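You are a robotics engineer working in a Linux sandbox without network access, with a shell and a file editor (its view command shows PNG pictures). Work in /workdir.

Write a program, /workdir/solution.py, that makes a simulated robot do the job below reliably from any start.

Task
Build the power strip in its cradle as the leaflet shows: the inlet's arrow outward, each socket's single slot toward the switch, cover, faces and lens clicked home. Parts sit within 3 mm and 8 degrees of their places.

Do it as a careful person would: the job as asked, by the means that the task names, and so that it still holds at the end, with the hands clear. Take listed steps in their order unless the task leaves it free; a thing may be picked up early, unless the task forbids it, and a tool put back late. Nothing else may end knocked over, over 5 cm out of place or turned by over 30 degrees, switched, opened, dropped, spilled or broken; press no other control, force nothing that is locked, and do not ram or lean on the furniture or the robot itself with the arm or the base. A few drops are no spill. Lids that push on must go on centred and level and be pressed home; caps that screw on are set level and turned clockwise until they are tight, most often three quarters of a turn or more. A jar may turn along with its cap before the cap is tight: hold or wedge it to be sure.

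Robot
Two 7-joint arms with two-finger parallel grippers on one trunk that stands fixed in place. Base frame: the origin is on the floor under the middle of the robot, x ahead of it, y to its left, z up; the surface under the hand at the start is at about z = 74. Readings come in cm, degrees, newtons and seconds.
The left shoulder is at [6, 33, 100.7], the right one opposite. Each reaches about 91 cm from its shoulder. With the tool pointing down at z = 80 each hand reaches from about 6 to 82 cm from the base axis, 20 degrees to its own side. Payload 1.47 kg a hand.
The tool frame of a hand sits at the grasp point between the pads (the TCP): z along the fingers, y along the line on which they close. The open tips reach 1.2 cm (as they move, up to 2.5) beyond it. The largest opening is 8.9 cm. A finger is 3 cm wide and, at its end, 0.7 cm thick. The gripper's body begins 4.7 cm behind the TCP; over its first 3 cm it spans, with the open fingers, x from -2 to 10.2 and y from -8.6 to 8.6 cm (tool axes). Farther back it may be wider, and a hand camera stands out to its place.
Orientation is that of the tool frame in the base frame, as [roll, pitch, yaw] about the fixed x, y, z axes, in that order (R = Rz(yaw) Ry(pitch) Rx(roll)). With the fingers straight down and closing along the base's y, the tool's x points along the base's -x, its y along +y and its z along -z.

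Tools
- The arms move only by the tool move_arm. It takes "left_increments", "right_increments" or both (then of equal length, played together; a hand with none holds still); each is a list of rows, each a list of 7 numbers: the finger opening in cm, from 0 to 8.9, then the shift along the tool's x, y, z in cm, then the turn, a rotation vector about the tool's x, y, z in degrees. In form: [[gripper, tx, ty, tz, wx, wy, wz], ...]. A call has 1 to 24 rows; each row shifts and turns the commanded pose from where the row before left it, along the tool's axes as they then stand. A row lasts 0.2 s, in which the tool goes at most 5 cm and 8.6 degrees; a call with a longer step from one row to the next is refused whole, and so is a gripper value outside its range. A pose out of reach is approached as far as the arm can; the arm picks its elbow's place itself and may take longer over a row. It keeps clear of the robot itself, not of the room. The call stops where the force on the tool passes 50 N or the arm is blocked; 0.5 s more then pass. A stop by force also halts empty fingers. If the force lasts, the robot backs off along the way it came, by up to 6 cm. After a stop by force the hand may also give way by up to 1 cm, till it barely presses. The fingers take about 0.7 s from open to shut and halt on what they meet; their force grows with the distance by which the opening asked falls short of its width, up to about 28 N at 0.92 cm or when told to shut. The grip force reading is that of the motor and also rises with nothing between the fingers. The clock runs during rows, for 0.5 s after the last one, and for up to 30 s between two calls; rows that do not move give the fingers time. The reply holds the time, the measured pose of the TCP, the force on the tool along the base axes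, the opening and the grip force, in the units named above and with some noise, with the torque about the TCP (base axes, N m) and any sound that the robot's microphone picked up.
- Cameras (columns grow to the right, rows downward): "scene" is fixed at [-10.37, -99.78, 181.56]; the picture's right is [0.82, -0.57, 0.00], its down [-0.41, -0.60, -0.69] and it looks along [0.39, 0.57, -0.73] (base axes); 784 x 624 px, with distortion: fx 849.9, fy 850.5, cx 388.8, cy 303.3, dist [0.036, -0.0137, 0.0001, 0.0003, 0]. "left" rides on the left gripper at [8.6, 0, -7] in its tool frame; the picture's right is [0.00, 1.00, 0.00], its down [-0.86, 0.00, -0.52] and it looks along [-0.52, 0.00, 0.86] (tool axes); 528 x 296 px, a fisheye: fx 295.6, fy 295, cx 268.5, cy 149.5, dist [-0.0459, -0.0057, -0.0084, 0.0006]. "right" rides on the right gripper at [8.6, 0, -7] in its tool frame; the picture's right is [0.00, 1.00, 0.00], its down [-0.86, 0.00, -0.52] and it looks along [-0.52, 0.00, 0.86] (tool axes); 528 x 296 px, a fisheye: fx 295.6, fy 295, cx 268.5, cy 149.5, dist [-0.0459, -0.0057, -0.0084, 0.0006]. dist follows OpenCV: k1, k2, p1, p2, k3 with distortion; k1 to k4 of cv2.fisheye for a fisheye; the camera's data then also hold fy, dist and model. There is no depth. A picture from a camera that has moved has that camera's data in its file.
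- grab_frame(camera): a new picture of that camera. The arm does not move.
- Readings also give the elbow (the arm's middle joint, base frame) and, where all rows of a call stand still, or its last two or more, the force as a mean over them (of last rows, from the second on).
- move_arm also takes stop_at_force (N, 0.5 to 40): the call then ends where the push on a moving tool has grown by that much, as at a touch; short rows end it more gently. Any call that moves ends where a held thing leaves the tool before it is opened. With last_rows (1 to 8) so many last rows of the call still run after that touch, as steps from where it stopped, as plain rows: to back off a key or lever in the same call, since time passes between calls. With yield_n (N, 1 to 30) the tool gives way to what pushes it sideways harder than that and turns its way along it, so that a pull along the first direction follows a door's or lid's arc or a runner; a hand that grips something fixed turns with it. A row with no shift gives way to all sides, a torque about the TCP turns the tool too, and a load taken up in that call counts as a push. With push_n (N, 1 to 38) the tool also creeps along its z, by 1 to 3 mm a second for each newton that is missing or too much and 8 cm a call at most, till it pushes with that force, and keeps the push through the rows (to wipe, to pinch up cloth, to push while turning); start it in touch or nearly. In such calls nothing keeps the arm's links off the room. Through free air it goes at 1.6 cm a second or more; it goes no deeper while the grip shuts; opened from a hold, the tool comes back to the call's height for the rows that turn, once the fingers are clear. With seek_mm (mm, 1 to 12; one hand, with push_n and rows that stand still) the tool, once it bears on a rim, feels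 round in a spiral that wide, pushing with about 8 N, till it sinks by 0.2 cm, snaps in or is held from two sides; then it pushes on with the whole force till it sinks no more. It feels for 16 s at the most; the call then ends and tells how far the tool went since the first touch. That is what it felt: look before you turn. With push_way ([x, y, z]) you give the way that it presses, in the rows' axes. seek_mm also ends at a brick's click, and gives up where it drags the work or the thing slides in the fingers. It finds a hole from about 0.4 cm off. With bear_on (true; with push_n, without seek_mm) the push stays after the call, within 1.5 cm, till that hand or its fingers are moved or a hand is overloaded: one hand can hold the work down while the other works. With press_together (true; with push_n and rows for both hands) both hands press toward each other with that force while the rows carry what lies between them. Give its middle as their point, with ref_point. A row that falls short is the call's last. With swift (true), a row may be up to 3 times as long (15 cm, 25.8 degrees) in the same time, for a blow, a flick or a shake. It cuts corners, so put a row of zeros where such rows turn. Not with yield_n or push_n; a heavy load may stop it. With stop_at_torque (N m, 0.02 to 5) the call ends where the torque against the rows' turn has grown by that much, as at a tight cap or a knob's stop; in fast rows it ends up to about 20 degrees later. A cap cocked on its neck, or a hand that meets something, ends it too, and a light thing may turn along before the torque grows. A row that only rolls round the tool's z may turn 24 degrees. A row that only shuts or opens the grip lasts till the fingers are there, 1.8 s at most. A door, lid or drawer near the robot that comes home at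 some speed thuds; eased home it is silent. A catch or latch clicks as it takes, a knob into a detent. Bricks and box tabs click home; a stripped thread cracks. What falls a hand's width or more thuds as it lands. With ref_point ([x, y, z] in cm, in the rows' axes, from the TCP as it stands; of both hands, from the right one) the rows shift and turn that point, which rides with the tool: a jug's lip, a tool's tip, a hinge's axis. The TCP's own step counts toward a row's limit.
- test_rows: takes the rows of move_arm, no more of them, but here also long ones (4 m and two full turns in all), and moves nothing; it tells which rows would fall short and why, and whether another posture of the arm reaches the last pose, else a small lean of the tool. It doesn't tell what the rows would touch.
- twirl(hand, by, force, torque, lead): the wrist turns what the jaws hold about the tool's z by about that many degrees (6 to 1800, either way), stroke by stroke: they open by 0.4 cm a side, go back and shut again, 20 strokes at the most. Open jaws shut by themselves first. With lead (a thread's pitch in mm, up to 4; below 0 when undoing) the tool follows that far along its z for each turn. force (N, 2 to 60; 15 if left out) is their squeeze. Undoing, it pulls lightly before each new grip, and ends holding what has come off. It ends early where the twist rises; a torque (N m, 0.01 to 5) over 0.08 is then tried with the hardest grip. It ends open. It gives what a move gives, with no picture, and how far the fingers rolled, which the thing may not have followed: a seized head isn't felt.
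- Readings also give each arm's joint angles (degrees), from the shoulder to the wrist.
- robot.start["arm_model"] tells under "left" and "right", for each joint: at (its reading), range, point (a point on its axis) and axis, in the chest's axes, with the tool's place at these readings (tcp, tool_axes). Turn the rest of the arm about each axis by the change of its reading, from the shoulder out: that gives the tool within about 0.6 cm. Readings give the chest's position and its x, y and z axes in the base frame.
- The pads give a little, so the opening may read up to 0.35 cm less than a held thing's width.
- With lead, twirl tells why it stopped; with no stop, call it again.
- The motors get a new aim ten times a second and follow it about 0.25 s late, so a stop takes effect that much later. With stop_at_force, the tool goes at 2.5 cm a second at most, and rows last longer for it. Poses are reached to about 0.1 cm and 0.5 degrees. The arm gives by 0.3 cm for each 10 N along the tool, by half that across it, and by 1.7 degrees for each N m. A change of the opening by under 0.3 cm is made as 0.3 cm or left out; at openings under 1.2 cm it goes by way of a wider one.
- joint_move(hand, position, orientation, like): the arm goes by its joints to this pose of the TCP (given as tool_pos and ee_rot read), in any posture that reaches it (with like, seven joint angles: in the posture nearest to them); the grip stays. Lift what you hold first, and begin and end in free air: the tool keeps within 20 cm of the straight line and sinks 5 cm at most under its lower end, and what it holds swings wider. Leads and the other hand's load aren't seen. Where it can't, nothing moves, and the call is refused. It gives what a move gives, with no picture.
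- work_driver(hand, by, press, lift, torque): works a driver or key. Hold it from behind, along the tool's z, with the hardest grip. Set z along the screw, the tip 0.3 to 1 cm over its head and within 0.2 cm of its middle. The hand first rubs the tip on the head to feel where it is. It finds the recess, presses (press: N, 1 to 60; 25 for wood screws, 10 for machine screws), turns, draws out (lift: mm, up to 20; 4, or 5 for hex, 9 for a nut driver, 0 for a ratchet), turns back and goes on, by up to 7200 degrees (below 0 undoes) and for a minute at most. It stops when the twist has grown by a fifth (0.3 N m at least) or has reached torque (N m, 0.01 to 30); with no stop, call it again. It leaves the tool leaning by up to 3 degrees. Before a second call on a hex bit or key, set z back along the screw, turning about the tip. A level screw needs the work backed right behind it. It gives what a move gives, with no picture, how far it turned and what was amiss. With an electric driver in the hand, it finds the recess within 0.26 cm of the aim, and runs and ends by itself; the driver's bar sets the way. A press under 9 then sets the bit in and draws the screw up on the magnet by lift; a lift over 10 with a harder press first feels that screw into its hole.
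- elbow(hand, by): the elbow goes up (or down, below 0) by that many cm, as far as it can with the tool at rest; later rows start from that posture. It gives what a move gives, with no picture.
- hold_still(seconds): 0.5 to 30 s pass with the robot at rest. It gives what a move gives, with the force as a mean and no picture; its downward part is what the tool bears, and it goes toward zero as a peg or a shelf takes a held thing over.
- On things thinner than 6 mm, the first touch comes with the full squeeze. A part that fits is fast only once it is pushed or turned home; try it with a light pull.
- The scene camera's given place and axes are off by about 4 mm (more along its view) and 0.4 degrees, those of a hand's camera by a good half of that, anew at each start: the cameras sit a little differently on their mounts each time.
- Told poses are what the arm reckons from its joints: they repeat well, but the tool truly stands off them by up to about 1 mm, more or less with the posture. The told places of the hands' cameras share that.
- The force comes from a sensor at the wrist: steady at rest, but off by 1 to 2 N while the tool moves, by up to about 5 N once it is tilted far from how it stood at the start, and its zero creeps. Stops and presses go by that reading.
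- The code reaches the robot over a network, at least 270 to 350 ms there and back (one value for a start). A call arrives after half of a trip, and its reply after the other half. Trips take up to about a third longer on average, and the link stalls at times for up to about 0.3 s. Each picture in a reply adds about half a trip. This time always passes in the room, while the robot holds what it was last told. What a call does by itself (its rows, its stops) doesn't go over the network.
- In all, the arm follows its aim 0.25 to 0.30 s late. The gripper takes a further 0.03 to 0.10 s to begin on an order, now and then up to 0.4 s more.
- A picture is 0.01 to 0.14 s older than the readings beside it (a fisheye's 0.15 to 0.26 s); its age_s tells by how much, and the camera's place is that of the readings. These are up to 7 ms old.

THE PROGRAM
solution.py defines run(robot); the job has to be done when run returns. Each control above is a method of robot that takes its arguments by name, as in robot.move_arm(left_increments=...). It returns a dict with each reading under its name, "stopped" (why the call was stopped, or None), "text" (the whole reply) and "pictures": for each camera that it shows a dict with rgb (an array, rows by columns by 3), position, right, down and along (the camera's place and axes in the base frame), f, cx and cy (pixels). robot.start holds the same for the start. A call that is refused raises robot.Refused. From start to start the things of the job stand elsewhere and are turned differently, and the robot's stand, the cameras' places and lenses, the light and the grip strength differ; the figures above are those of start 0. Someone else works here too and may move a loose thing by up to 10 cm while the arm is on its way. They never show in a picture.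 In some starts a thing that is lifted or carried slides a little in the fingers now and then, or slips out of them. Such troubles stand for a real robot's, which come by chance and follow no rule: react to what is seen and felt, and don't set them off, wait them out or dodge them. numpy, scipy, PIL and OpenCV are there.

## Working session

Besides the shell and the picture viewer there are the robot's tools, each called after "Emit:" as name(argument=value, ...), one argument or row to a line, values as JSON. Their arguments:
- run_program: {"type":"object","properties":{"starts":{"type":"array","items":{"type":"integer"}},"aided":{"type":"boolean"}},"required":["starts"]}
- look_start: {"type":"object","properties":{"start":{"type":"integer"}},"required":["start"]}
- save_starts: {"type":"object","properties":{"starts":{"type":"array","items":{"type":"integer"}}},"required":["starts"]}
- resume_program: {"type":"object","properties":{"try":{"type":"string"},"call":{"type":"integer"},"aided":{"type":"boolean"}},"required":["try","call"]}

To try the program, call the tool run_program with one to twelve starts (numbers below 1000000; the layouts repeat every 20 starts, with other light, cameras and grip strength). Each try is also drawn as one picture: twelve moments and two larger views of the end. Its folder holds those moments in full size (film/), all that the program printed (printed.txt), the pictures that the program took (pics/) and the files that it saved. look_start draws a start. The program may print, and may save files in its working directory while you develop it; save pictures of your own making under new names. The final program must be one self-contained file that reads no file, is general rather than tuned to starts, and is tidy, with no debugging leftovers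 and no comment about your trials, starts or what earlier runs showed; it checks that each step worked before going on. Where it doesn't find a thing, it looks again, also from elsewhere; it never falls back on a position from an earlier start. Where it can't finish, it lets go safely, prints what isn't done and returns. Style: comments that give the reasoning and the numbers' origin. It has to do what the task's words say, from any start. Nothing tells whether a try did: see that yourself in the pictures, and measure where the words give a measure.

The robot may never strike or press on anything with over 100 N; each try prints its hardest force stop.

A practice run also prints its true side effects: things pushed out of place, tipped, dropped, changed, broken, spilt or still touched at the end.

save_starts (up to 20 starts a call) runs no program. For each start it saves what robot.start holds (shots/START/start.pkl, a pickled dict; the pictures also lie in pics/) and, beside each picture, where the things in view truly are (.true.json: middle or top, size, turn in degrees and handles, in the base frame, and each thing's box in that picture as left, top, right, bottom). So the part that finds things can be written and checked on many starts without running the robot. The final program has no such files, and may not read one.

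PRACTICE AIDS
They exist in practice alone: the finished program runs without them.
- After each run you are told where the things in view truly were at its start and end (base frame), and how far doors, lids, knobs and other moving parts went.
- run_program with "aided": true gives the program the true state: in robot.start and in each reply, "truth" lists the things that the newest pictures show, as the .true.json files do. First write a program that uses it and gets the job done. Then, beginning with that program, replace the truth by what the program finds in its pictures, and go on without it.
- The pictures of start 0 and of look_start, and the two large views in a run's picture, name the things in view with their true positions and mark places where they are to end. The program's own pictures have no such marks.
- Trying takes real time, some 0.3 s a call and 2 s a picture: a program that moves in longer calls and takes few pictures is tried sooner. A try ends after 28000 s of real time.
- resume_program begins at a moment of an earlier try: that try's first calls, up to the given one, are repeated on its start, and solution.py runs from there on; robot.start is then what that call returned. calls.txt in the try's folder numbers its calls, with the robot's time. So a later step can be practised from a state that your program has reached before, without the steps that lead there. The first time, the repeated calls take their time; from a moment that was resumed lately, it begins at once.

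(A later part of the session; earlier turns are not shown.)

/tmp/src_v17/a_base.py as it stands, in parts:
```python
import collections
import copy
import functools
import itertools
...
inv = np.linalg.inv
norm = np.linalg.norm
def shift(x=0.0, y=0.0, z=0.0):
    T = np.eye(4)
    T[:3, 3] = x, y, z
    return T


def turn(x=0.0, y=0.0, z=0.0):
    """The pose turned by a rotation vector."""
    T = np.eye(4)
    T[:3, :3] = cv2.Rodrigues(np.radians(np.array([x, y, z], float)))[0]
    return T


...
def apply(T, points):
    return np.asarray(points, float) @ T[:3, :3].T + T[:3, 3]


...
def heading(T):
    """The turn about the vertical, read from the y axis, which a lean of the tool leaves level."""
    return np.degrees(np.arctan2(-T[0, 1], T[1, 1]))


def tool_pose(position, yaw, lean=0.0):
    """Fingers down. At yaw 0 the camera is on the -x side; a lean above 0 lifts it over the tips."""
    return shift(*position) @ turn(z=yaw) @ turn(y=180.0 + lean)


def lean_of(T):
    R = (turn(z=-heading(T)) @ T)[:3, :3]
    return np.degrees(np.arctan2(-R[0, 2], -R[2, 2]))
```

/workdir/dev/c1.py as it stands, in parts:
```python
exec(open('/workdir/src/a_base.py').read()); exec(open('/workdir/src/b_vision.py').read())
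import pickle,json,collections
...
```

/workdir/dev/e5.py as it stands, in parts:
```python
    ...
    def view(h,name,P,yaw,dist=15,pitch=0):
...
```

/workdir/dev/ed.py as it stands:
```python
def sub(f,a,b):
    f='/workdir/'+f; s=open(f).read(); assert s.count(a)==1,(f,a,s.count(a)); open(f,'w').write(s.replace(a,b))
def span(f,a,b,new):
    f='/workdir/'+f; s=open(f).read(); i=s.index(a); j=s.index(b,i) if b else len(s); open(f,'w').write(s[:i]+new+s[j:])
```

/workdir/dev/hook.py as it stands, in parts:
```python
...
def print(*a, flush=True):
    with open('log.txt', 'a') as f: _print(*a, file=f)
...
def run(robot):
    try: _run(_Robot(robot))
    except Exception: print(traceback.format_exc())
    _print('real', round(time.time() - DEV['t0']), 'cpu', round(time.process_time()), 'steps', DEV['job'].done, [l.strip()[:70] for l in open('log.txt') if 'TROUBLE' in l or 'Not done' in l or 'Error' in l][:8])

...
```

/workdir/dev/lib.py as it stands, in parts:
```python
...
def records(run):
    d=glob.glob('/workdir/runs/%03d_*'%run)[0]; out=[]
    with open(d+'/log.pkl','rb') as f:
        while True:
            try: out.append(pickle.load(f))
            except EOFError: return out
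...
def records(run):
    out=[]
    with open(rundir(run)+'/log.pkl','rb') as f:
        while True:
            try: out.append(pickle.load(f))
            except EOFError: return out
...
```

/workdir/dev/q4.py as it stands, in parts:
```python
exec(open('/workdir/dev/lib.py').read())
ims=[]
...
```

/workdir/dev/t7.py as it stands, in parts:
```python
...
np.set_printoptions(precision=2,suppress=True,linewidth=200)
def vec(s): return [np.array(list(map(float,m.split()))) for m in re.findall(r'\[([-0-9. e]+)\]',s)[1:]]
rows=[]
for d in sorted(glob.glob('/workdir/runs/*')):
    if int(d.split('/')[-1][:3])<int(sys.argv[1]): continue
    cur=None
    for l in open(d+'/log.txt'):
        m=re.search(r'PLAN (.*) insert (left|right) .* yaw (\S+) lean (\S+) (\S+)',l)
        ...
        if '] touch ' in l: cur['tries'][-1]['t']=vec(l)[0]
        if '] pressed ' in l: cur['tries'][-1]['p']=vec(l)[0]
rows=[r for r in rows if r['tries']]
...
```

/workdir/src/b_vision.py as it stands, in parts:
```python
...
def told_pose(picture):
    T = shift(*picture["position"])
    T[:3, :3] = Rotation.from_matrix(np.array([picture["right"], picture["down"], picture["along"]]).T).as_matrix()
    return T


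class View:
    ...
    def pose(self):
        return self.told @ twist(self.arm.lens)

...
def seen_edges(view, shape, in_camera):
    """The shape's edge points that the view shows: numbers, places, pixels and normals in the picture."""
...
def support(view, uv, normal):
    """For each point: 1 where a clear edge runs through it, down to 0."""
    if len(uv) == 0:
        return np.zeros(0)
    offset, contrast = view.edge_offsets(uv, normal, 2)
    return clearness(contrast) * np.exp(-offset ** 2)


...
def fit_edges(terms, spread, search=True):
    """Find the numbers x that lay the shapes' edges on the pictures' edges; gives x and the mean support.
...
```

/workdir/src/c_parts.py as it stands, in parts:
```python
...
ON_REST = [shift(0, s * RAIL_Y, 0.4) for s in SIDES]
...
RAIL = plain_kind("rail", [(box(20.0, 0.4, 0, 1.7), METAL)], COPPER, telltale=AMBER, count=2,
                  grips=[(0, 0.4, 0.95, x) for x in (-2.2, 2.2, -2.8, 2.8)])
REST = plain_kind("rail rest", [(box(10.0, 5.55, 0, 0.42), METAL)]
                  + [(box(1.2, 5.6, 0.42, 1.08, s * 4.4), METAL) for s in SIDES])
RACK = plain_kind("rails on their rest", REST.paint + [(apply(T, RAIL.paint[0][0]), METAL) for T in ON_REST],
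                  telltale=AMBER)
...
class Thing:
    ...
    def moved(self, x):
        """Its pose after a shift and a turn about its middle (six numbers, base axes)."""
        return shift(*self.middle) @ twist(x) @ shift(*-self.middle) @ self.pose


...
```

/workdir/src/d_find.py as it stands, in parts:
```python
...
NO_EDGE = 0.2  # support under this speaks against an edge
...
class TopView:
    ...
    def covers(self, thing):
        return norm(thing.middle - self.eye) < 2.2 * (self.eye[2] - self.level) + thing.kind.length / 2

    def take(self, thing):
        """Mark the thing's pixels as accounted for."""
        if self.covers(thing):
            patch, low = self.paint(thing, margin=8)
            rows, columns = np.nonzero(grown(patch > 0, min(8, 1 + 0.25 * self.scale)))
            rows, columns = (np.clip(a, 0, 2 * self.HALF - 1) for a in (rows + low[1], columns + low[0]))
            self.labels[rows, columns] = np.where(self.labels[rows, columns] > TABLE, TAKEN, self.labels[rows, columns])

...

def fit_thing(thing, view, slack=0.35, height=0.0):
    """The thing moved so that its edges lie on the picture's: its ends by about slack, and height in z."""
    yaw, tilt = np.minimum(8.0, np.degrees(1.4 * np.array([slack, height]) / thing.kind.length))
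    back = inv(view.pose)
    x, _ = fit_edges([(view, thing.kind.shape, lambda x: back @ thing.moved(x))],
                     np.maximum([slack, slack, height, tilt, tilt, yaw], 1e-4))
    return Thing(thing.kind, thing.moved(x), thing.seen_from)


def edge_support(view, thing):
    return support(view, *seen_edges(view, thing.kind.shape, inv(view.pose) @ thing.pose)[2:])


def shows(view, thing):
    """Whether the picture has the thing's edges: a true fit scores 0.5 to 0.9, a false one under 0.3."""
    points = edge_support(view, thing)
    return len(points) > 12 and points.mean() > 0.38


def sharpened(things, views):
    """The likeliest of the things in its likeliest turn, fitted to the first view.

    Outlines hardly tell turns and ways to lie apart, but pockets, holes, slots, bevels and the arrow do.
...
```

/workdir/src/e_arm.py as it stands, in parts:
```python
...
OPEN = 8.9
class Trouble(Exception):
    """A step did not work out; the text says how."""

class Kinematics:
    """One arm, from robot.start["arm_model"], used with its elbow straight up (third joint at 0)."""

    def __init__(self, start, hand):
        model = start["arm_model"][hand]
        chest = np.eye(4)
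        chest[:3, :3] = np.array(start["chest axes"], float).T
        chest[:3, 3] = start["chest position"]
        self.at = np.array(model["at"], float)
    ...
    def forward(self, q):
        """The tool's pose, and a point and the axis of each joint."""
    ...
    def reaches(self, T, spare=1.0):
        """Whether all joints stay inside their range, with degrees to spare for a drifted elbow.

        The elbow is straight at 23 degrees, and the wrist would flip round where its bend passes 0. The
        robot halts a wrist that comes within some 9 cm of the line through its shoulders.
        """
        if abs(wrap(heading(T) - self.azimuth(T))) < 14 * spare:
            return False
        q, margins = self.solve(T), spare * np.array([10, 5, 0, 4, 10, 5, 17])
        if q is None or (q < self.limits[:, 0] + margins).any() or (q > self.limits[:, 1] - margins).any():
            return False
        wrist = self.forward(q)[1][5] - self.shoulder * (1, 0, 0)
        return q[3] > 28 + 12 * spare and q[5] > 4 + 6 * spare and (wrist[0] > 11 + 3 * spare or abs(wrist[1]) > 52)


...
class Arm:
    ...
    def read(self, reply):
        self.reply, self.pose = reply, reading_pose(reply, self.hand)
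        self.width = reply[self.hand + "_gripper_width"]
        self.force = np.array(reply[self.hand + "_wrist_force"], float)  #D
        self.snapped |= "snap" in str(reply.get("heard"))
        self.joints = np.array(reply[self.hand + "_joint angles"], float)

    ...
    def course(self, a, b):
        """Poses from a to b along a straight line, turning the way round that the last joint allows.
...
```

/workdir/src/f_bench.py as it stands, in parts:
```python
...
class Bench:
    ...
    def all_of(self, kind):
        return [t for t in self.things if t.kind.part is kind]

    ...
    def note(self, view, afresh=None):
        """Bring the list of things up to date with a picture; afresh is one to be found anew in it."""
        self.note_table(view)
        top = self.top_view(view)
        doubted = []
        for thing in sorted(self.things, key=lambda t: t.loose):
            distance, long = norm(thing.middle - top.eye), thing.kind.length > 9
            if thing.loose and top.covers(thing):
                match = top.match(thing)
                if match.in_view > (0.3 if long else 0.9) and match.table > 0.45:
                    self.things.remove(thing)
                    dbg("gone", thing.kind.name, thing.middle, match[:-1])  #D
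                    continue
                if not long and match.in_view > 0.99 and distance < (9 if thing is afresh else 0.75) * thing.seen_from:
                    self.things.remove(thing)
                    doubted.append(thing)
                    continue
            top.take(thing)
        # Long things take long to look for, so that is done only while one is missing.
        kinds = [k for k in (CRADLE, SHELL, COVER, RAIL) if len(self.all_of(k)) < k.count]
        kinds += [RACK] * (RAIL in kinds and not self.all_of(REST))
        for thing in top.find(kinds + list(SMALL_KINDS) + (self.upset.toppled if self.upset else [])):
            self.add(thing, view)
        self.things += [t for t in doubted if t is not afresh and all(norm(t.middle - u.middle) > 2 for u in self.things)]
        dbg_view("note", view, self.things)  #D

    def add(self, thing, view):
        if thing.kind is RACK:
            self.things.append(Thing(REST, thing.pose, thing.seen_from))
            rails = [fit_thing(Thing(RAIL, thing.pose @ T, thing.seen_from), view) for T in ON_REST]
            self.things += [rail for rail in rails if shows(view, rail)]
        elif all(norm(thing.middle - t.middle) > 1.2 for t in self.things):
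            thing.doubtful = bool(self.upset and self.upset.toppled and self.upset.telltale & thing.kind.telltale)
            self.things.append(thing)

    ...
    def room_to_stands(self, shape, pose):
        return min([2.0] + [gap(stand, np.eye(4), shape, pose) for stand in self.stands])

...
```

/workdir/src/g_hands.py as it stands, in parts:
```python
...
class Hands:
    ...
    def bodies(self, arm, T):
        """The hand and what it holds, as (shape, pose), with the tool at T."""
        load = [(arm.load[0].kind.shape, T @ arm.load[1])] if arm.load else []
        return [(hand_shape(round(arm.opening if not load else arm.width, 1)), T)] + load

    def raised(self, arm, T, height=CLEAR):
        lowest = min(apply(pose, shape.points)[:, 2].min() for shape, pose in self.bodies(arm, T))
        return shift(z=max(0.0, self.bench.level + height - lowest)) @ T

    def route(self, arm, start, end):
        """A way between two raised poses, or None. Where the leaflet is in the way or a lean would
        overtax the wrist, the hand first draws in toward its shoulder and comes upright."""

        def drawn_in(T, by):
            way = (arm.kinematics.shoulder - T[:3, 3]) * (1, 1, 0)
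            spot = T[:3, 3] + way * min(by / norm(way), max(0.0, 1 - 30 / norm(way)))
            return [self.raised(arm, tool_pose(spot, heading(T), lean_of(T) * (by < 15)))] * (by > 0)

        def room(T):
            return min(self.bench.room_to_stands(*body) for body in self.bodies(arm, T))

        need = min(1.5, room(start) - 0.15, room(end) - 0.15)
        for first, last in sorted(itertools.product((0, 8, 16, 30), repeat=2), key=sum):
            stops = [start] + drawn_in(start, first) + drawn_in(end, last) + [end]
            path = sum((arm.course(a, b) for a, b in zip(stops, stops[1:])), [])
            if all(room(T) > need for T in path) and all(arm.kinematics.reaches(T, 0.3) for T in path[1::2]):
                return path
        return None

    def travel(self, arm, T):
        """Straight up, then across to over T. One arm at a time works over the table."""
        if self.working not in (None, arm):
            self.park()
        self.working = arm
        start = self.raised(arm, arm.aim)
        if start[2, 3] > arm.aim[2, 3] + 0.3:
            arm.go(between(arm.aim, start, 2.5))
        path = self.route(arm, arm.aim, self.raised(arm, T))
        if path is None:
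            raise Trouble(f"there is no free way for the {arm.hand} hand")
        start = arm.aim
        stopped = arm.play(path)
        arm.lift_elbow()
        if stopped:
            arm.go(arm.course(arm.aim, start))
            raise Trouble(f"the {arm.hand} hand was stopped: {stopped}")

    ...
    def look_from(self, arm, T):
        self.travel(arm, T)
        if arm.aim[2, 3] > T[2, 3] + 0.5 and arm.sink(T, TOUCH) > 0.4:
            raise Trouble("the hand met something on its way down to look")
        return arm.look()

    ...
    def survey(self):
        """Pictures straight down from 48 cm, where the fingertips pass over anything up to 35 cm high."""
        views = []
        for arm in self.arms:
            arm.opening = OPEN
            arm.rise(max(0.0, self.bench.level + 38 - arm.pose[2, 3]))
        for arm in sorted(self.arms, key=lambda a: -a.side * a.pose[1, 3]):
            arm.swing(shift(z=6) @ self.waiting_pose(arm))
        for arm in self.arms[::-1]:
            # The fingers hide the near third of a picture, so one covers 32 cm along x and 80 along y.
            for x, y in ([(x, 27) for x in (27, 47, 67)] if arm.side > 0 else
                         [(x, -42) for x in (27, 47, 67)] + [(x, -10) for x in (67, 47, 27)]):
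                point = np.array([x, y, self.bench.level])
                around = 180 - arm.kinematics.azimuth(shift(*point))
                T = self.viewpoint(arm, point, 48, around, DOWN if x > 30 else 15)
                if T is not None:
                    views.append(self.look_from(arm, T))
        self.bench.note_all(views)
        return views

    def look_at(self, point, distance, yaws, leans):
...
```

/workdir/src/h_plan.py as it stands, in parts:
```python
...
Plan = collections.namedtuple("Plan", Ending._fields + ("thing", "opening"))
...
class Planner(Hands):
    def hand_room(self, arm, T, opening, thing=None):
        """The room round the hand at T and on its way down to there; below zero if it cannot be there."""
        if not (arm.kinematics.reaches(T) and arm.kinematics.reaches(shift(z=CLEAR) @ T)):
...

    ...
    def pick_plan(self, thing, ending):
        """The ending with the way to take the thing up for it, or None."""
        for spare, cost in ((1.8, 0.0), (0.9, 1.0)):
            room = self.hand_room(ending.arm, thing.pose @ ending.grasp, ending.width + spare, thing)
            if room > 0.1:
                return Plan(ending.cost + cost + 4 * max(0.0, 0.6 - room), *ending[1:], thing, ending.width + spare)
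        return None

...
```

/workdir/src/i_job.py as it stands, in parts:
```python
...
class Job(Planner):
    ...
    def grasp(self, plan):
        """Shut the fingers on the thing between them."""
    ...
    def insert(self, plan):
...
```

View /tmp/a.png

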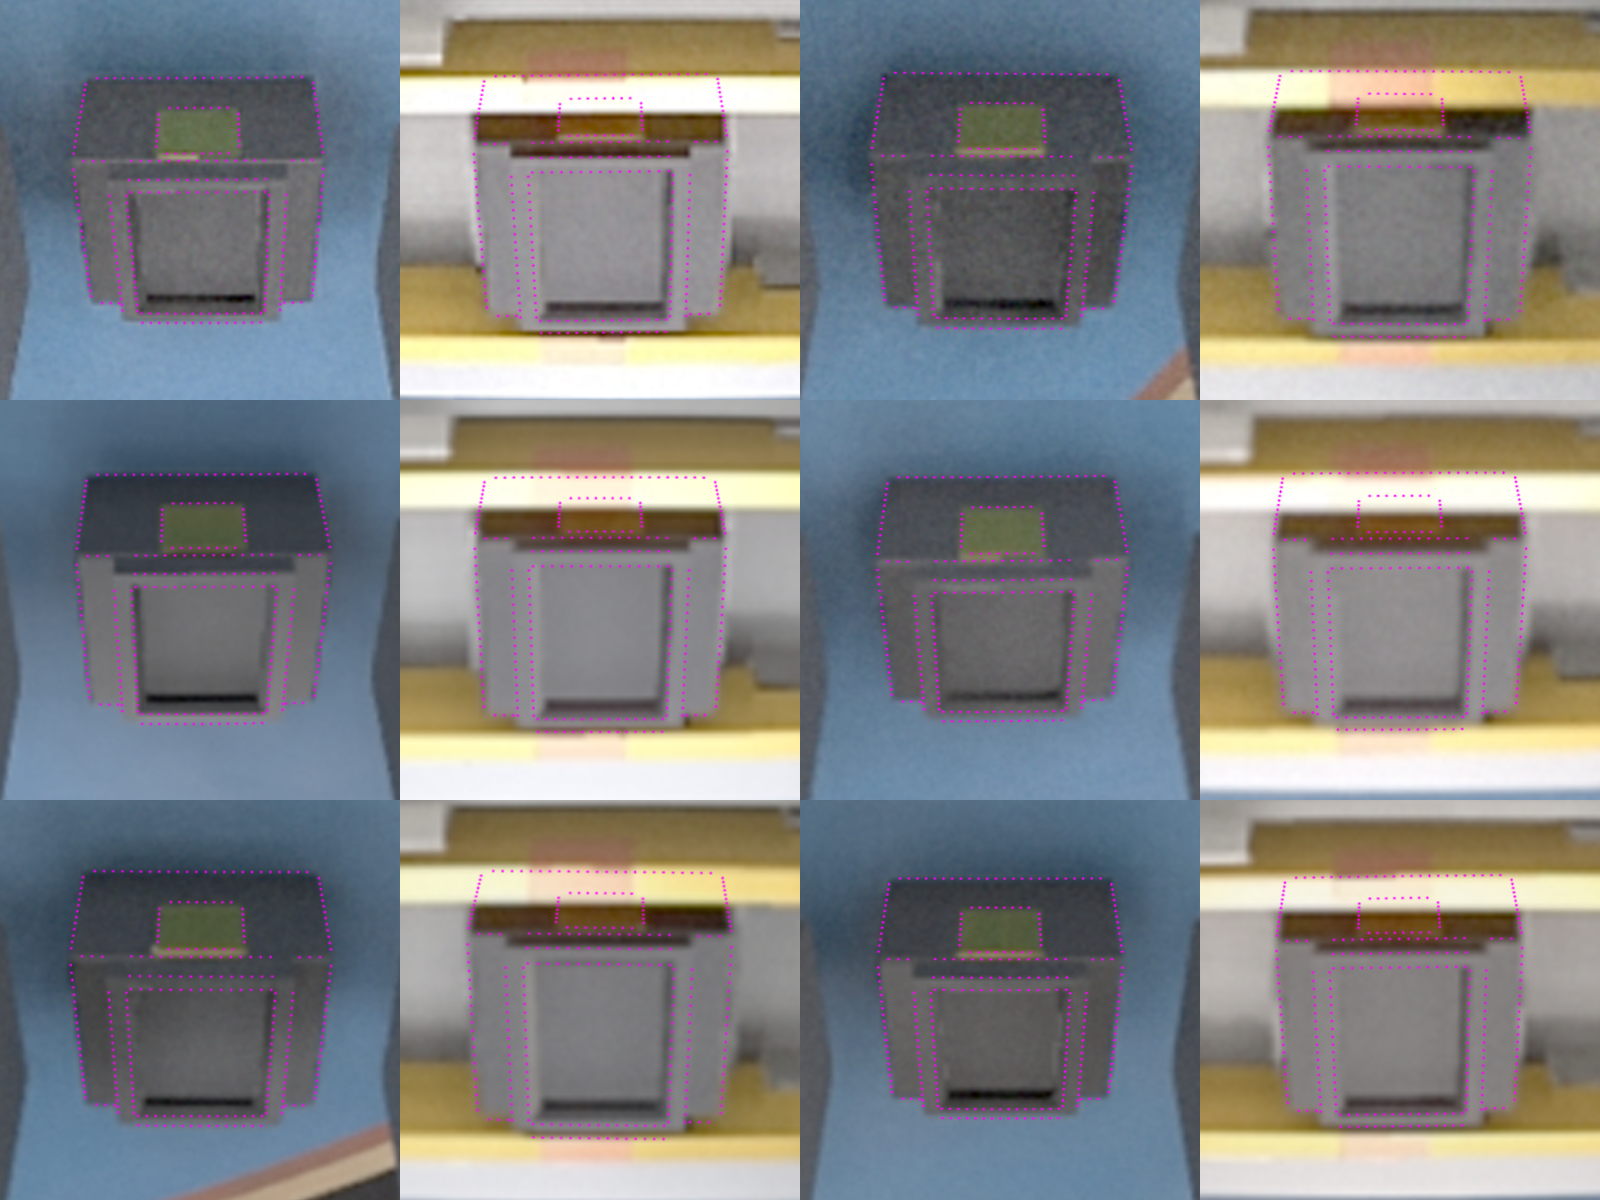

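```bash
cd /workdir && export OMP_NUM_THREADS=1; cat > dev/t8.py <<'E'
# end-to-end aiming bias in tool axes: where the hand ended, against the sighted pose without nudge
exec(open('/workdir/dev/lib.py').read())
import re
def vec(s): return [np.array(list(map(float,m.split()))) for m in re.findall(r'\[([-0-9. e]+)\]',s)[1:]]
N=((0, 0), (0, 0), (0.15, 0), (-0.15, 0), (0, 0.12), (0, -0.12), (0.3, 0), (-0.3, 0))
g=collections.defaultdict(list)
for d in sorted(glob.glob('/workdir/runs/*')):
    n=d.split('/')[-1]; run=(int(n[:3]),int(n.split('start')[1]))
    if run[0] not in map(int,sys.argv[1:]): continue
    tools={r['call']:(told_pose(r['pic'])@inv(r['mount']),r['hand']) for r in records(run) if r['tag']=='load'}
    for l in open(d+'/log.txt'):
        if 'PLAN' in l: k=0; tot=None; kind=l.split('PLAN ')[1].split(' insert')[0]
        if '] load ' in l: T,hand=tools[int(l[1:l.index(']')])]; nudge=N[k]; k+=1
        if '] strip ' in l and 'load' in last: strip=vec(l)[0]
        if '] touch ' in l: tot=np.r_[nudge,0]+T[:3,:3].T@vec(l)[0]
        if '] pressed ' in l: tot=tot+T[:3,:3].T@vec(l)[0]
        if '] after ' in l and tot is not None: g[kind,round(heading(T)/90)*90%360].append(np.r_[tot[:2],(T[:3,:3].T@np.r_[strip[:2],0])[:2],k])
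        last=l
for k in sorted(g):
    a=np.array(g[k]); print(k,len(a),'mean',a.mean(0),'sd',a.std(0)[:4])
E
python3 dev/t8.py 17 19
```

```text
('contact block', 180) 36 mean [-0.01  0.02  0.05  0.06  2.14] sd [0.05 0.05 0.06 0.09]
('contact block left [23.12  4.51 75.06] yaw -159.36 lean -0.0 3.0 4.8 [ 41.77 -16.29  75.09] True\n', 180) 1 mean [-0.03  0.13  0.08  0.08  1.  ] sd [0. 0. 0. 0.]
('contact block left [29.78 33.96 75.06] yaw 161.2 lean -0.0 3.0 4.8 [41.76 -0.69 75.09] True\n', 180) 1 mean [-0.02  0.05  0.08  0.17  1.  ] sd [0. 0. 0. 0.]
('contact block left [34.2  22.57 75.08] yaw 79.25 lean -0.0 3.0 4.8 [ 46.85 -11.15  75.11] True\n', 180) 1 mean [-0.13  0.03  0.04  0.09  4.  ] sd [0. 0. 0. 0.]
('contact block left [38.39 26.42 75.06] yaw 85.67 lean -0.0 3.0 4.8 [ 41.77 -11.09  75.09] True\n', 180) 1 mean [0.01 0.05 0.06 0.17 1.  ] sd [0. 0. 0. 0.]
('contact block left [40.6  20.69 75.08] yaw -155.04 lean -0.0 3.0 4.8 [ 46.84 -16.35  75.11] True\n', 180) 1 mean [-0.    0.07 -0.04  0.05  1.  ] sd [0. 0. 0. 0.]
('contact block left [44.71 27.99 75.05] yaw 130.12 lean -0.0 3.0 4.8 [ 51.84 -16.06  75.08] True\n', 180) 1 mean [ 0.02  0.07 -0.04 -0.05  1.  ] sd [0. 0. 0. 0.]
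('contact block left [52.13 28.59 75.06] yaw -100.89 lean -0.0 3.0 4.8 [41.76 -5.89 75.09] True\n', 180) 1 mean [-0.    0.06  0.06  0.15  1.  ] sd [0. 0. 0. 0.]
('contact block left [60.61 36.67 75.08] yaw 116.2 lean -0.0 3.0 4.8 [46.87 -0.75 75.11] True\n', 180) 1 mean [-0.04  0.04 -0.01  0.07  1.  ] sd [0. 0. 0. 0.]
('contact block left [63.07 25.75 75.09] yaw 111.82 lean -0.0 3.0 4.8 [ 46.82 -15.94  75.12] True\n', 180) 1 mean [0.   0.04 0.03 0.17 1.  ] sd [0. 0. 0. 0.]
('contact block left [64.21 29.84 75.08] yaw -118.54 lean -0.0 3.0 4.8 [46.86 -5.95 75.11] True\n', 180) 1 mean [-0.04  0.11  0.01  0.02  1.  ] sd [0. 0. 0. 0.]
('contact block left [65.96 13.94 75.05] yaw 134.23 lean -0.0 3.0 4.8 [ 51.84 -10.86  75.08] True\n', 180) 1 mean [ 0.02  0.03 -0.07  0.05  1.  ] sd [0. 0. 0. 0.]
('contact block right [31.61 29.98 75.09] yaw -128.48 lean -0.0 3.0 4.8 [ 46.85 -26.34  75.12] True\n', 180) 1 mean [0.01 0.05 0.02 0.09 1.  ] sd [0. 0. 0. 0.]
('contact block right [40.65 15.17 75.05] yaw -14.65 lean -0.0 3.0 4.8 [ 51.83 -21.26  75.08] True\n', 180) 1 mean [-0.02 -0.08  0.01 -0.04  4.  ] sd [0. 0. 0. 0.]
('contact block right [46.56 18.02 75.05] yaw 80.51 lean -0.0 3.0 4.8 [ 51.83 -26.46  75.08] True\n', 180) 1 mean [ 0.03 -0.04 -0.03 -0.03  1.  ] sd [0. 0. 0. 0.]
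('contact block right [55.84 12.07 75.09] yaw 108.74 lean -0.0 3.0 4.8 [ 46.83 -21.14  75.12] True\n', 180) 1 mean [-0.11 -0.03  0.04 -0.    4.  ] sd [0. 0. 0. 0.]
('cover', 270) 8 mean [0.01 0.01 0.   0.   1.  ] sd [0.04 0.03 0.   0.  ]
('cover left [57.19 -1.46 75.61] yaw 92.11 lean -0.0 5.6 7.4 [46.86 -3.35 75.91] True\n', 270) 1 mean [-0.01 -0.03  0.    0.    1.  ] sd [0. 0. 0. 0.]
('cover right [ 63.75 -10.78  75.58] yaw -96.52 lean -0.0 5.6 7.4 [ 51.84 -13.46  75.88] True\n', 270) 1 mean [0.05 0.01 0.   0.   1.  ] sd [0. 0. 0. 0.]
('cover right [56.11 -4.2  75.59] yaw 102.7 lean -0.0 5.6 7.4 [41.76 -3.29 75.89] True\n', 270) 1 mean [-0.04  0.03  0.    0.    1.  ] sd [0. 0. 0. 0.]
('inlet', 0) 9 mean [-0.08  0.02 -0.03 -0.01  1.  ] sd [0.02 0.04 0.06 0.06]
('inlet left [55.26 20.87 75.51] yaw -48.55 lean -0.0 2.2 4.0 [61.81 10.75 75.06] True\n', 180) 1 mean [0.06 0.06 0.   0.02 1.  ] sd [0. 0. 0. 0.]
('inlet left [57.08 52.7  75.54] yaw -112.58 lean -0.0 2.2 4.0 [41.75 10.91 75.09] True\n', 0) 1 mean [-0.13 -0.11 -0.07 -0.04  1.  ] sd [0. 0. 0. 0.]
('inlet right [28.98  1.98 75.56] yaw 92.14 lean -0.0 2.2 4.0 [46.89 10.85 75.11] True\n', 0) 1 mean [-0.11  0.06 -0.01 -0.01  1.  ] sd [0. 0. 0. 0.]
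('inlet right [39.53 29.23 75.57] yaw -90.98 lean -0.0 2.2 4.0 [46.76  0.86 75.12] True\n', 0) 1 mean [-0.01  0.03 -0.1  -0.08  1.  ] sd [0. 0. 0. 0.]
('inlet right [55.22 16.79 75.53] yaw -152.53 lean -0.0 2.2 4.0 [51.85  0.74 75.08] True\n', 0) 1 mean [-0.1   0.03  0.09  0.09  1.  ] sd [0. 0. 0. 0.]
('lens', 180) 5 mean [ 0.04 -0.11 -0.05  0.11  1.  ] sd [0.06 0.03 0.02 0.06]
('lens', 270) 2 mean [ 0.06 -0.03 -0.03  0.06  1.5 ] sd [0.01 0.03 0.   0.05]
('lens right [ 51.72 -23.09  74.78] yaw 136.57 lean -0.0 1.5 3.3 [46.87  3.45 78.35] True\n', 180) 1 mean [ 0.01 -0.01 -0.04  0.07  1.  ] sd [0. 0. 0. 0.]
('lens right [ 58.52 -56.62  74.76] yaw 5.54 lean -0.0 1.5 3.3 [41.75  3.51 78.33] True\n', 270) 1 mean [ 0.05 -0.02 -0.16  0.06  1.  ] sd [0. 0. 0. 0.]
('lens right [ 61.49 -34.67  74.75] yaw 93.74 lean -0.0 1.5 3.3 [51.84 -6.66 78.32] True\n', 180) 1 mean [ 0.04 -0.09 -0.01  0.07  1.  ] sd [0. 0. 0. 0.]
('rail', 90) 6 mean [-0.01 -0.03 -0.01 -0.02  1.  ] sd [0.04 0.02 0.05 0.03]
('rail', 270) 12 mean [ 0.06  0.03 -0.01  0.02  1.  ] sd [0.05 0.04 0.02 0.03]
('rail right [ 42.11 -45.16  75.29] yaw 168.06 lean -0.0 0.4 2.2 [43.67 -8.3  75.09] True\n', 270) 1 mean [0.05 0.05 0.02 0.01 1.  ] sd [0. 0. 0. 0.]
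('rail right [ 43.01 -41.46  75.29] yaw 168.02 lean -0.0 0.4 2.2 [39.87 -8.31 75.09] True\n', 270) 1 mean [ 0.02  0.08 -0.02  0.    1.  ] sd [0. 0. 0. 0.]
('rail right [ 44.18 -54.26  75.32] yaw 170.41 lean -0.0 0.4 2.2 [ 48.73 -18.34  75.12] True\n', 270) 1 mean [-0.03  0.01 -0.01  0.03  1.  ] sd [0. 0. 0. 0.]
('rail right [ 44.24 -30.92  75.31] yaw -178.1 lean -0.0 0.4 2.2 [48.75 -8.36 75.11] True\n', 90) 1 mean [-0.05 -0.   -0.04 -0.02  1.  ] sd [0. 0. 0. 0.]
('rail right [ 44.34 -34.72  75.31] yaw -178.11 lean -0.0 0.4 2.2 [44.95 -8.35 75.11] True\n', 90) 1 mean [-0.04 -0.04 -0.02 -0.03  1.  ] sd [0. 0. 0. 0.]
('rail right [ 44.79 -50.5   75.32] yaw 170.38 lean -0.0 0.4 2.2 [ 44.93 -18.35  75.12] True\n', 270) 1 mean [ 0.03  0.02 -0.01  0.01  1.  ] sd [0. 0. 0. 0.]
('rail right [ 58.16 -39.66  75.28] yaw -179.63 lean -0.0 0.4 2.2 [ 53.74 -18.47  75.08] True\n', 90) 1 mean [-0.03 -0.06 -0.09  0.05  1.  ] sd [0. 0. 0. 0.]
('rail right [ 58.19 -43.38  75.28] yaw -179.74 lean -0.0 0.4 2.2 [ 49.94 -18.47  75.08] True\n', 90) 1 mean [-0.06 -0.01 -0.04  0.04  1.  ] sd [0. 0. 0. 0.]
('rail right [ 58.78 -44.74  75.26] yaw 179.66 lean -0.0 0.4 2.2 [59.9  -8.45 75.06] True\n', 90) 1 mean [-0.04 -0.04  0.03 -0.04  1.  ] sd [0. 0. 0. 0.]
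('rail right [ 58.79 -41.06  75.26] yaw 179.48 lean -0.0 0.4 2.2 [63.7  -8.46 75.06] True\n', 90) 1 mean [-0.06 -0.07  0.   -0.03  1.  ] sd [0. 0. 0. 0.]
('resistor', 180) 9 mean [0.02 0.03 0.05 0.04 1.  ] sd [0.03 0.02 0.07 0.08]
('resistor left [29.38 40.8  74.56] yaw 129.77 lean -0.0 1.0 2.8 [46.87  3.45 75.96] True\n', 180) 1 mean [-0.04 -0.03 -0.1   0.08  1.  ] sd [0. 0. 0. 0.]
('resistor left [41.91 38.27 74.57] yaw 142.21 lean -0.0 1.0 2.8 [46.79 -6.54 75.97] True\n', 180) 1 mean [0.03 0.08 0.06 0.16 1.  ] sd [0. 0. 0. 0.]
('resistor left [46.91 26.12 74.54] yaw 102.69 lean -0.0 1.0 2.8 [41.75  3.51 75.94] True\n', 180) 1 mean [0.08 0.01 0.07 0.15 1.  ] sd [0. 0. 0. 0.]
('resistor left [60.41 26.43 74.53] yaw 142.28 lean -0.0 1.0 2.8 [51.84 -6.66 75.93] True\n', 180) 1 mean [ 0.04 -0.   -0.12 -0.08  1.  ] sd [0. 0. 0. 0.]
('shell', 90) 1 mean [ 0.07 -0.01 -0.06  0.01  3.  ] sd [0. 0. 0. 0.]
('shell', 270) 8 mean [0.01 0.02 0.   0.   1.  ] sd [0.04 0.03 0.01 0.01]
('shell right [ 33.72 -11.98  75.  ] yaw -87.79 lean -0.0 5.6 7.4 [ 46.82 -13.39  74.82] True\n', 270) 1 mean [ 0.06 -0.01 -0.    0.01  1.  ] sd [0. 0. 0. 0.]
('shell right [29.75 -7.01 74.97] yaw -92.01 lean -0.0 5.6 7.4 [41.76 -3.33 74.79] True\n', 270) 1 mean [0.04 0.03 0.   0.02 1.  ] sd [0. 0. 0. 0.]
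('shell right [36.42 -7.76 74.99] yaw -85.07 lean -0.0 5.6 7.4 [46.83 -3.4  74.81] True\n', 270) 1 mean [ 0.03 -0.01 -0.    0.01  1.  ] sd [0. 0. 0. 0.]
('shell right [39.06 -7.75 74.96] yaw -97.87 lean -0.0 5.6 7.4 [ 51.81 -13.42  74.78] True\n', 270) 1 mean [ 0.04  0.02 -0.    0.03  2.  ] sd [0. 0. 0. 0.]
('shell right [49.66 -8.01 74.94] yaw -89.83 lean -0.0 5.6 7.4 [61.79 -3.43 74.76] True\n', 270) 1 mean [-0.    0.01 -0.    0.01  1.  ] sd [0. 0. 0. 0.]
('shutter', 90) 29 mean [ 0.16 -0.08  0.05 -0.06  1.  ] sd [0.06 0.03 0.08 0.07]
('shutter', 180) 2 mean [ 0.1   0.06 -0.02  0.12  1.  ] sd [0.01 0.01 0.   0.05]
('shutter', 270) 4 mean [0.01 0.08 0.03 0.04 1.  ] sd [0.03 0.04 0.03 0.02]
('shutter left [29.22 20.11 74.69] yaw 1.49 lean -0.0 2.0 3.8 [46.87 -0.75 76.81] True\n', 90) 1 mean [ 0.09 -0.05  0.05 -0.03  1.  ] sd [0. 0. 0. 0.]
('shutter left [35.41 21.5  74.67] yaw 94.96 lean -0.0 2.0 3.8 [ 41.77 -16.29  76.79] True\n', 90) 1 mean [ 0.26 -0.08  0.08 -0.07  1.  ] sd [0. 0. 0. 0.]
('shutter left [37.56 32.32 74.69] yaw 114.12 lean -0.0 2.0 3.8 [ 46.85 -11.15  76.81] True\n', 90) 1 mean [ 0.15 -0.08  0.09 -0.02  1.  ] sd [0. 0. 0. 0.]
('shutter left [38.88 42.36 74.69] yaw 113.16 lean -0.0 2.0 3.8 [ 46.84 -16.35  76.81] True\n', 90) 1 mean [ 0.13 -0.    0.08 -0.06  1.  ] sd [0. 0. 0. 0.]
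('shutter left [41.42 20.34 74.67] yaw 147.84 lean -0.0 2.0 3.8 [ 41.77 -11.09  76.79] True\n', 90) 1 mean [ 0.22 -0.03  0.17 -0.09  1.  ] sd [0. 0. 0. 0.]
('shutter left [46.78 20.3  74.69] yaw 31.87 lean -0.0 2.0 3.8 [46.86 -5.95 76.81] True\n', 90) 1 mean [ 0.05 -0.06  0.09 -0.02  1.  ] sd [0. 0. 0. 0.]
('shutter left [47.91 34.77 74.67] yaw 168.31 lean -0.0 2.0 3.8 [41.76 -5.89 76.79] True\n', 90) 1 mean [ 0.14 -0.08  0.13 -0.09  1.  ] sd [0. 0. 0. 0.]
('shutter left [53.47 24.99 74.66] yaw 139.7 lean 8.0 2.0 3.8 [ 51.83 -21.26  76.78] True\n', 90) 1 mean [ 0.18 -0.12  0.04 -0.    1.  ] sd [0. 0. 0. 0.]
('shutter left [76.84 14.77 74.66] yaw -57.58 lean -8.0 1.4 3.2 [ 51.84 -16.06  76.78] True\n', 180) 1 mean [ 0.17  0.05 -0.09  0.09  1.  ] sd [0. 0. 0. 0.]
('shutter left [79.72 22.89 74.66] yaw 27.43 lean -16.0 2.0 3.8 [ 51.84 -10.86  76.78] True\n', 90) 1 mean [ 0.3  -0.09  0.05  0.09  1.  ] sd [0. 0. 0. 0.]
('shutter right [28.32 27.58 74.67] yaw 120.22 lean -0.0 2.0 3.8 [41.76 -0.69 76.79] True\n', 270) 1 mean [ 0.2   0.09 -0.13  0.07  1.  ] sd [0. 0. 0. 0.]
('shutter right [31.39  5.   74.66] yaw 110.61 lean -0.0 2.0 3.8 [ 51.83 -26.46  76.78] True\n', 270) 1 mean [ 0.01  0.1  -0.01  0.04  1.  ] sd [0. 0. 0. 0.]
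('socket face', 90) 1 mean [ 0.    0.02  0.04 -0.04  2.  ] sd [0. 0. 0. 0.]
('socket face', 270) 30 mean [ 0.01  0.01 -0.05  0.02  1.03] sd [0.05 0.03 0.06 0.03]
('socket face left [ 25.47 -38.31  74.78] yaw 107.67 lean 8.0 4.2 6.0 [ 41.77 -16.29  78.29] True\n', 270) 1 mean [ 0.06  0.02 -0.13  0.08  1.  ] sd [0. 0. 0. 0.]
('socket face left [ 25.8  -29.77  74.78] yaw 82.83 lean -0.0 4.2 6.0 [ 41.77 -11.09  78.29] True\n', 270) 1 mean [-0.04  0.01 -0.13  0.07  1.  ] sd [0. 0. 0. 0.]
('socket face right [ 30.67 -54.2   74.78] yaw -178.36 lean -0.0 4.2 6.0 [41.76 -5.89 78.29] True\n', 270) 1 mean [ 0.    0.02 -0.05  0.05  1.  ] sd [0. 0. 0. 0.]
('socket face right [ 33.8  -36.51  74.77] yaw 110.09 lean -0.0 4.2 6.0 [ 51.83 -26.46  78.28] True\n', 270) 1 mean [-0.01  0.04  0.02  0.01  1.  ] sd [0. 0. 0. 0.]
('socket face right [ 36.03 -41.21  74.8 ] yaw 167.26 lean -0.0 4.2 6.0 [ 46.85 -11.15  78.31] True\n', 90) 1 mean [-0.09  0.04 -0.   -0.06  2.  ] sd [0. 0. 0. 0.]
('socket face right [ 41.13 -41.    74.77] yaw -73.8 lean -0.0 4.2 6.0 [ 51.83 -21.26  78.28] True\n', 270) 1 mean [ 0.   -0.01  0.02  0.    1.  ] sd [0. 0. 0. 0.]
('socket face right [ 44.05 -46.66  74.8 ] yaw 41.34 lean -0.0 4.2 6.0 [46.87 -0.75 78.31] True\n', 270) 1 mean [-0.05 -0.01 -0.02  0.01  2.  ] sd [0. 0. 0. 0.]
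('socket face right [ 49.79 -28.62  74.78] yaw -115.12 lean -0.0 4.2 6.0 [41.76 -0.69 78.29] True\n', 270) 1 mean [ 0.02  0.03 -0.1   0.06  1.  ] sd [0. 0. 0. 0.]
('socket face right [ 52.12 -40.37  74.8 ] yaw -112.74 lean -0.0 4.2 6.0 [46.86 -5.95 78.31] True\n', 270) 1 mean [ 0.01  0.04 -0.02  0.01  1.  ] sd [0. 0. 0. 0.]
('socket face right [ 60.5  -50.54  74.77] yaw 49.66 lean -0.0 4.2 6.0 [ 51.84 -10.86  78.28] True\n', 270) 1 mean [-0.03  0.01  0.03  0.01  1.  ] sd [0. 0. 0. 0.]
('socket face right [ 68.29 -33.2   74.77] yaw 120.69 lean -0.0 4.2 6.0 [ 51.84 -16.06  78.28] True\n', 270) 1 mean [ 0.02 -0.    0.01 -0.02  1.  ] sd [0. 0. 0. 0.]
('socket face right [ 69.41 -38.16  74.8 ] yaw -26.75 lean -0.0 4.2 6.0 [ 46.84 -16.35  78.31] True\n', 270) 1 mean [-0.02  0.   -0.02  0.01  1.  ] sd [0. 0. 0. 0.]
('switch', 90) 6 mean [ 0.07 -0.05 -0.01 -0.06  1.33] sd [0.03 0.02 0.09 0.07]
('switch', 180) 1 mean [0.06 0.09 0.   0.03 1.  ] sd [0. 0. 0. 0.]
('switch', 270) 2 mean [ 0.06 -0.03  0.04  0.06  1.5 ] sd [0.04 0.01 0.05 0.02]
('switch left [35.74 43.12 76.24] yaw 76.16 lean -0.0 2.6 4.4 [41.75  6.91 75.09] True\n', 90) 1 mean [ 0.09 -0.09  0.09 -0.07  1.  ] sd [0. 0. 0. 0.]
('switch left [51.   23.18 76.27] yaw 38.25 lean -0.0 2.6 4.4 [46.78 -3.14 75.12] True\n', 90) 1 mean [ 0.11 -0.03  0.1  -0.07  1.  ] sd [0. 0. 0. 0.]
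('switch left [58.28 24.86 76.26] yaw 58.87 lean -0.0 2.6 4.4 [46.88  6.85 75.11] True\n', 90) 1 mean [ 0.02 -0.06  0.06  0.07  2.  ] sd [0. 0. 0. 0.]
('switch left [59.46 35.77 76.21] yaw 141.21 lean -0.0 2.6 4.4 [61.81  6.75 75.06] True\n', 90) 1 mean [ 0.12 -0.06  0.02 -0.05  1.  ] sd [0. 0. 0. 0.]
('switch right [31.19 -8.96 76.23] yaw -5.27 lean -0.0 2.6 4.4 [51.84 -3.26 75.08] True\n', 270) 1 mean [ 0.03  0.16  0.09 -0.08  2.  ] sd [0. 0. 0. 0.]
```

```bash
cd /workdir && python3 - <<'E'
import sys; sys.path.insert(0,'dev')
from ed import *
# --- routes
span('src/g_hands.py','    def route(self, arm, start, end):','    def travel(self','''    def route(self, arm, start, end):
        """A way between two raised poses, or None. Where the leaflet or the arm's own limits are in the
        way, the hand first moves off to one side, and comes upright if it goes far."""

        def room(T):
            return min(self.bench.room_to_stands(*body) for body in self.bodies(arm, T))

        def free(*stops):
            path = sum((arm.course(a, b) for a, b in zip(stops, stops[1:]) if a is not b), [])
            return all(room(T) > need for T in path) and all(arm.kinematics.reaches(T, 0.3) for T in path[1::2]) and path

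        def exits(T):
            stops = [self.raised(arm, tool_pose(T[:3, 3] + apply(turn(z=way), (by, 0, 0)), heading(T), lean_of(T) * (by < 15)))
                     for by in (8, 16, 30) for way in range(0, 360, 45)]
            return [T] + [stop for stop in stops if arm.kinematics.reaches(stop) and free(T, stop)]

        def length(stops):
            return norm(np.diff([T[:3, 3] for T in stops], axis=0), axis=1).sum()

        need = min(1.5, room(start) - 0.15, room(end) - 0.15)
        direct = free(start, end)
        if direct:
            return direct
        detours = sorted(itertools.product([start], exits(start), exits(end), [end]), key=length)
        return next(filter(None, (free(*stops) for stops in detours[:150])), None)

''')
sub('src/g_hands.py','''            raise Trouble(f"there is no free way''','''            raise NoWay(f"there is no free way''')
sub('src/g_hands.py','''                arm.opening = OPEN
                return self.look_from(arm, T)
''','''                arm.opening = OPEN
                with contextlib.suppress(NoWay):
                    return self.look_from(arm, T)
''')
sub('src/g_hands.py','''                if T is not None:
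                    views.append(self.look_from(arm, T))

        def placed''','''                if T is not None:
                    with contextlib.suppress(NoWay):
                        views.append(self.look_from(arm, T))

        def placed''')
sub('src/a_base.py','import collections\n','import collections\nimport contextlib\n')
sub('src/e_arm.py','''class Kinematics:''','''class NoWay(Trouble):
    """A hand cannot get to where it was sent."""


class Kinematics:''')
sub('src/e_arm.py','''        wrist = self.forward(q)[1][5] - self.shoulder * (1, 0, 0)
        return q[3] > 28 + 12 * spare and q[5] > 4 + 6 * spare and (wrist[0] > 11 + 3 * spare or abs(wrist[1]) > 52)''','''        ahead, aside, above = self.forward(q)[1][5] - self.shoulder * (1, 0, 1)
        clear = ahead + np.clip(above - 12, 0, 5) > 11 + 3 * spare or abs(aside) > 52
        return clear and q[3] > 28 + 12 * spare and q[5] > 4 + 6 * spare''')
# --- rails
span('src/d_find.py','def fit_thing(','def edge_support','''def fit_thing(thing, view, slack=0.35, height=0.0):
    """The thing moved so that its edges lie on the picture's: its ends by about slack, and height in z."""
    yaw, tilt = np.minimum(8.0, np.degrees(1.4 * np.array([slack, height]) / thing.kind.length))
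    back = inv(view.pose)
    x, _ = fit_edges([(view, thing.kind.shape, lambda x: back @ thing.moved(x))],
                     np.maximum([slack, slack, height, tilt, tilt, yaw], 1e-4))
    fitted = Thing(thing.kind, thing.moved(x), thing.seen_from)
    if thing.kind.part is RAIL and cross_support(view, fitted) < 3:
        # Its long edges say nothing of where a rail is along them; its ends and copper bands do.
        slid = [Thing(thing.kind, fitted.pose @ shift(by), thing.seen_from) for by in np.arange(-2.6, 2.6, 0.05)]
        return max(slid + [fitted], key=lambda rail: cross_support(view, rail) + (rail is fitted))
    return fitted


def cross_support(view, rail):
    """The summed support of the edges across a rail: 5 or more from near by, under 2 for a false fit."""
    index, _, uv, normal = seen_edges(view, rail.kind.shape, inv(view.pose) @ rail.pose)
    across = np.abs(rail.kind.shape.tangents[index, 0]) < 0.5
    return (support(view, uv[across], normal[across]) - NO_EDGE).sum()


''')
sub('src/d_find.py','''    return len(points) > 12 and points.mean() > 0.38
''','''    if thing.kind is RAIL and norm(thing.middle - view.pose[:3, 3]) < 26 and cross_support(view, thing) < 3:
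        return False
    return len(points) > 12 and points.mean() > 0.38
''')
sub('src/f_bench.py','''        # Long things take long''','''        self.look_on_rest(top)
        # Long things take long''')
sub('src/f_bench.py','''            self.add(thing, view)
''','''            self.add(thing, top)
''')
span('src/f_bench.py','    def add(self, thing, view):','        elif all(norm','''    def look_on_rest(self, top):
        """For rails in the rest's two slots, where they begin, and where one that slips may drop back."""
        for rest, T in itertools.product(self.all_of(REST), ON_REST):
            rail = Thing(RAIL, rest.pose @ T, norm(rest.middle - top.eye))
            if len(self.all_of(RAIL)) < RAIL.count and top.covers(rail):
                rail = fit_thing(rail, top.view)
                match = top.match(rail)
                if (match.in_view > 0.7 and match.table < 0.2 and shows(top.view, rail)
                        and all(norm(rail.middle - t.middle) > 3 for t in self.all_of(RAIL))):
                    self.things.append(rail)
                    top.take(rail)

    def add(self, thing, top):
        if thing.kind is RACK:
            self.things.append(Thing(REST, thing.pose, thing.seen_from))
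            self.look_on_rest(top)
''')
# --- skewed grasps for a relay
sub('src/h_plan.py','''            room = self.hand_room(ending.arm, thing.pose @ ending.grasp, ending.width + spare, thing)
            if room > 0.1:
                return Plan(ending.cost + cost + 4 * max(0.0, 0.6 - room), *ending[1:], thing, ending.width + spare)
''','''            opening = ending.width + spare + 2 * np.abs(ending.grasp[:2, 1]).min() * min(thing.kind.length, 4.4)
            room = self.hand_room(ending.arm, thing.pose @ ending.grasp, opening, thing)
            if room > 0.1:
                return Plan(ending.cost + cost + 4 * max(0.0, 0.6 - room), *ending[1:], thing, opening)
''')
E
grep -n "def relay_plan" -A12 src/h_plan.py | head -3
```

```text
124:    def relay_plan(self, thing, endings):
125-        """A way to set the thing down on the table where a hand can take it on to one of the endings, or None."""
126-        kind, picks = thing.kind, []
```

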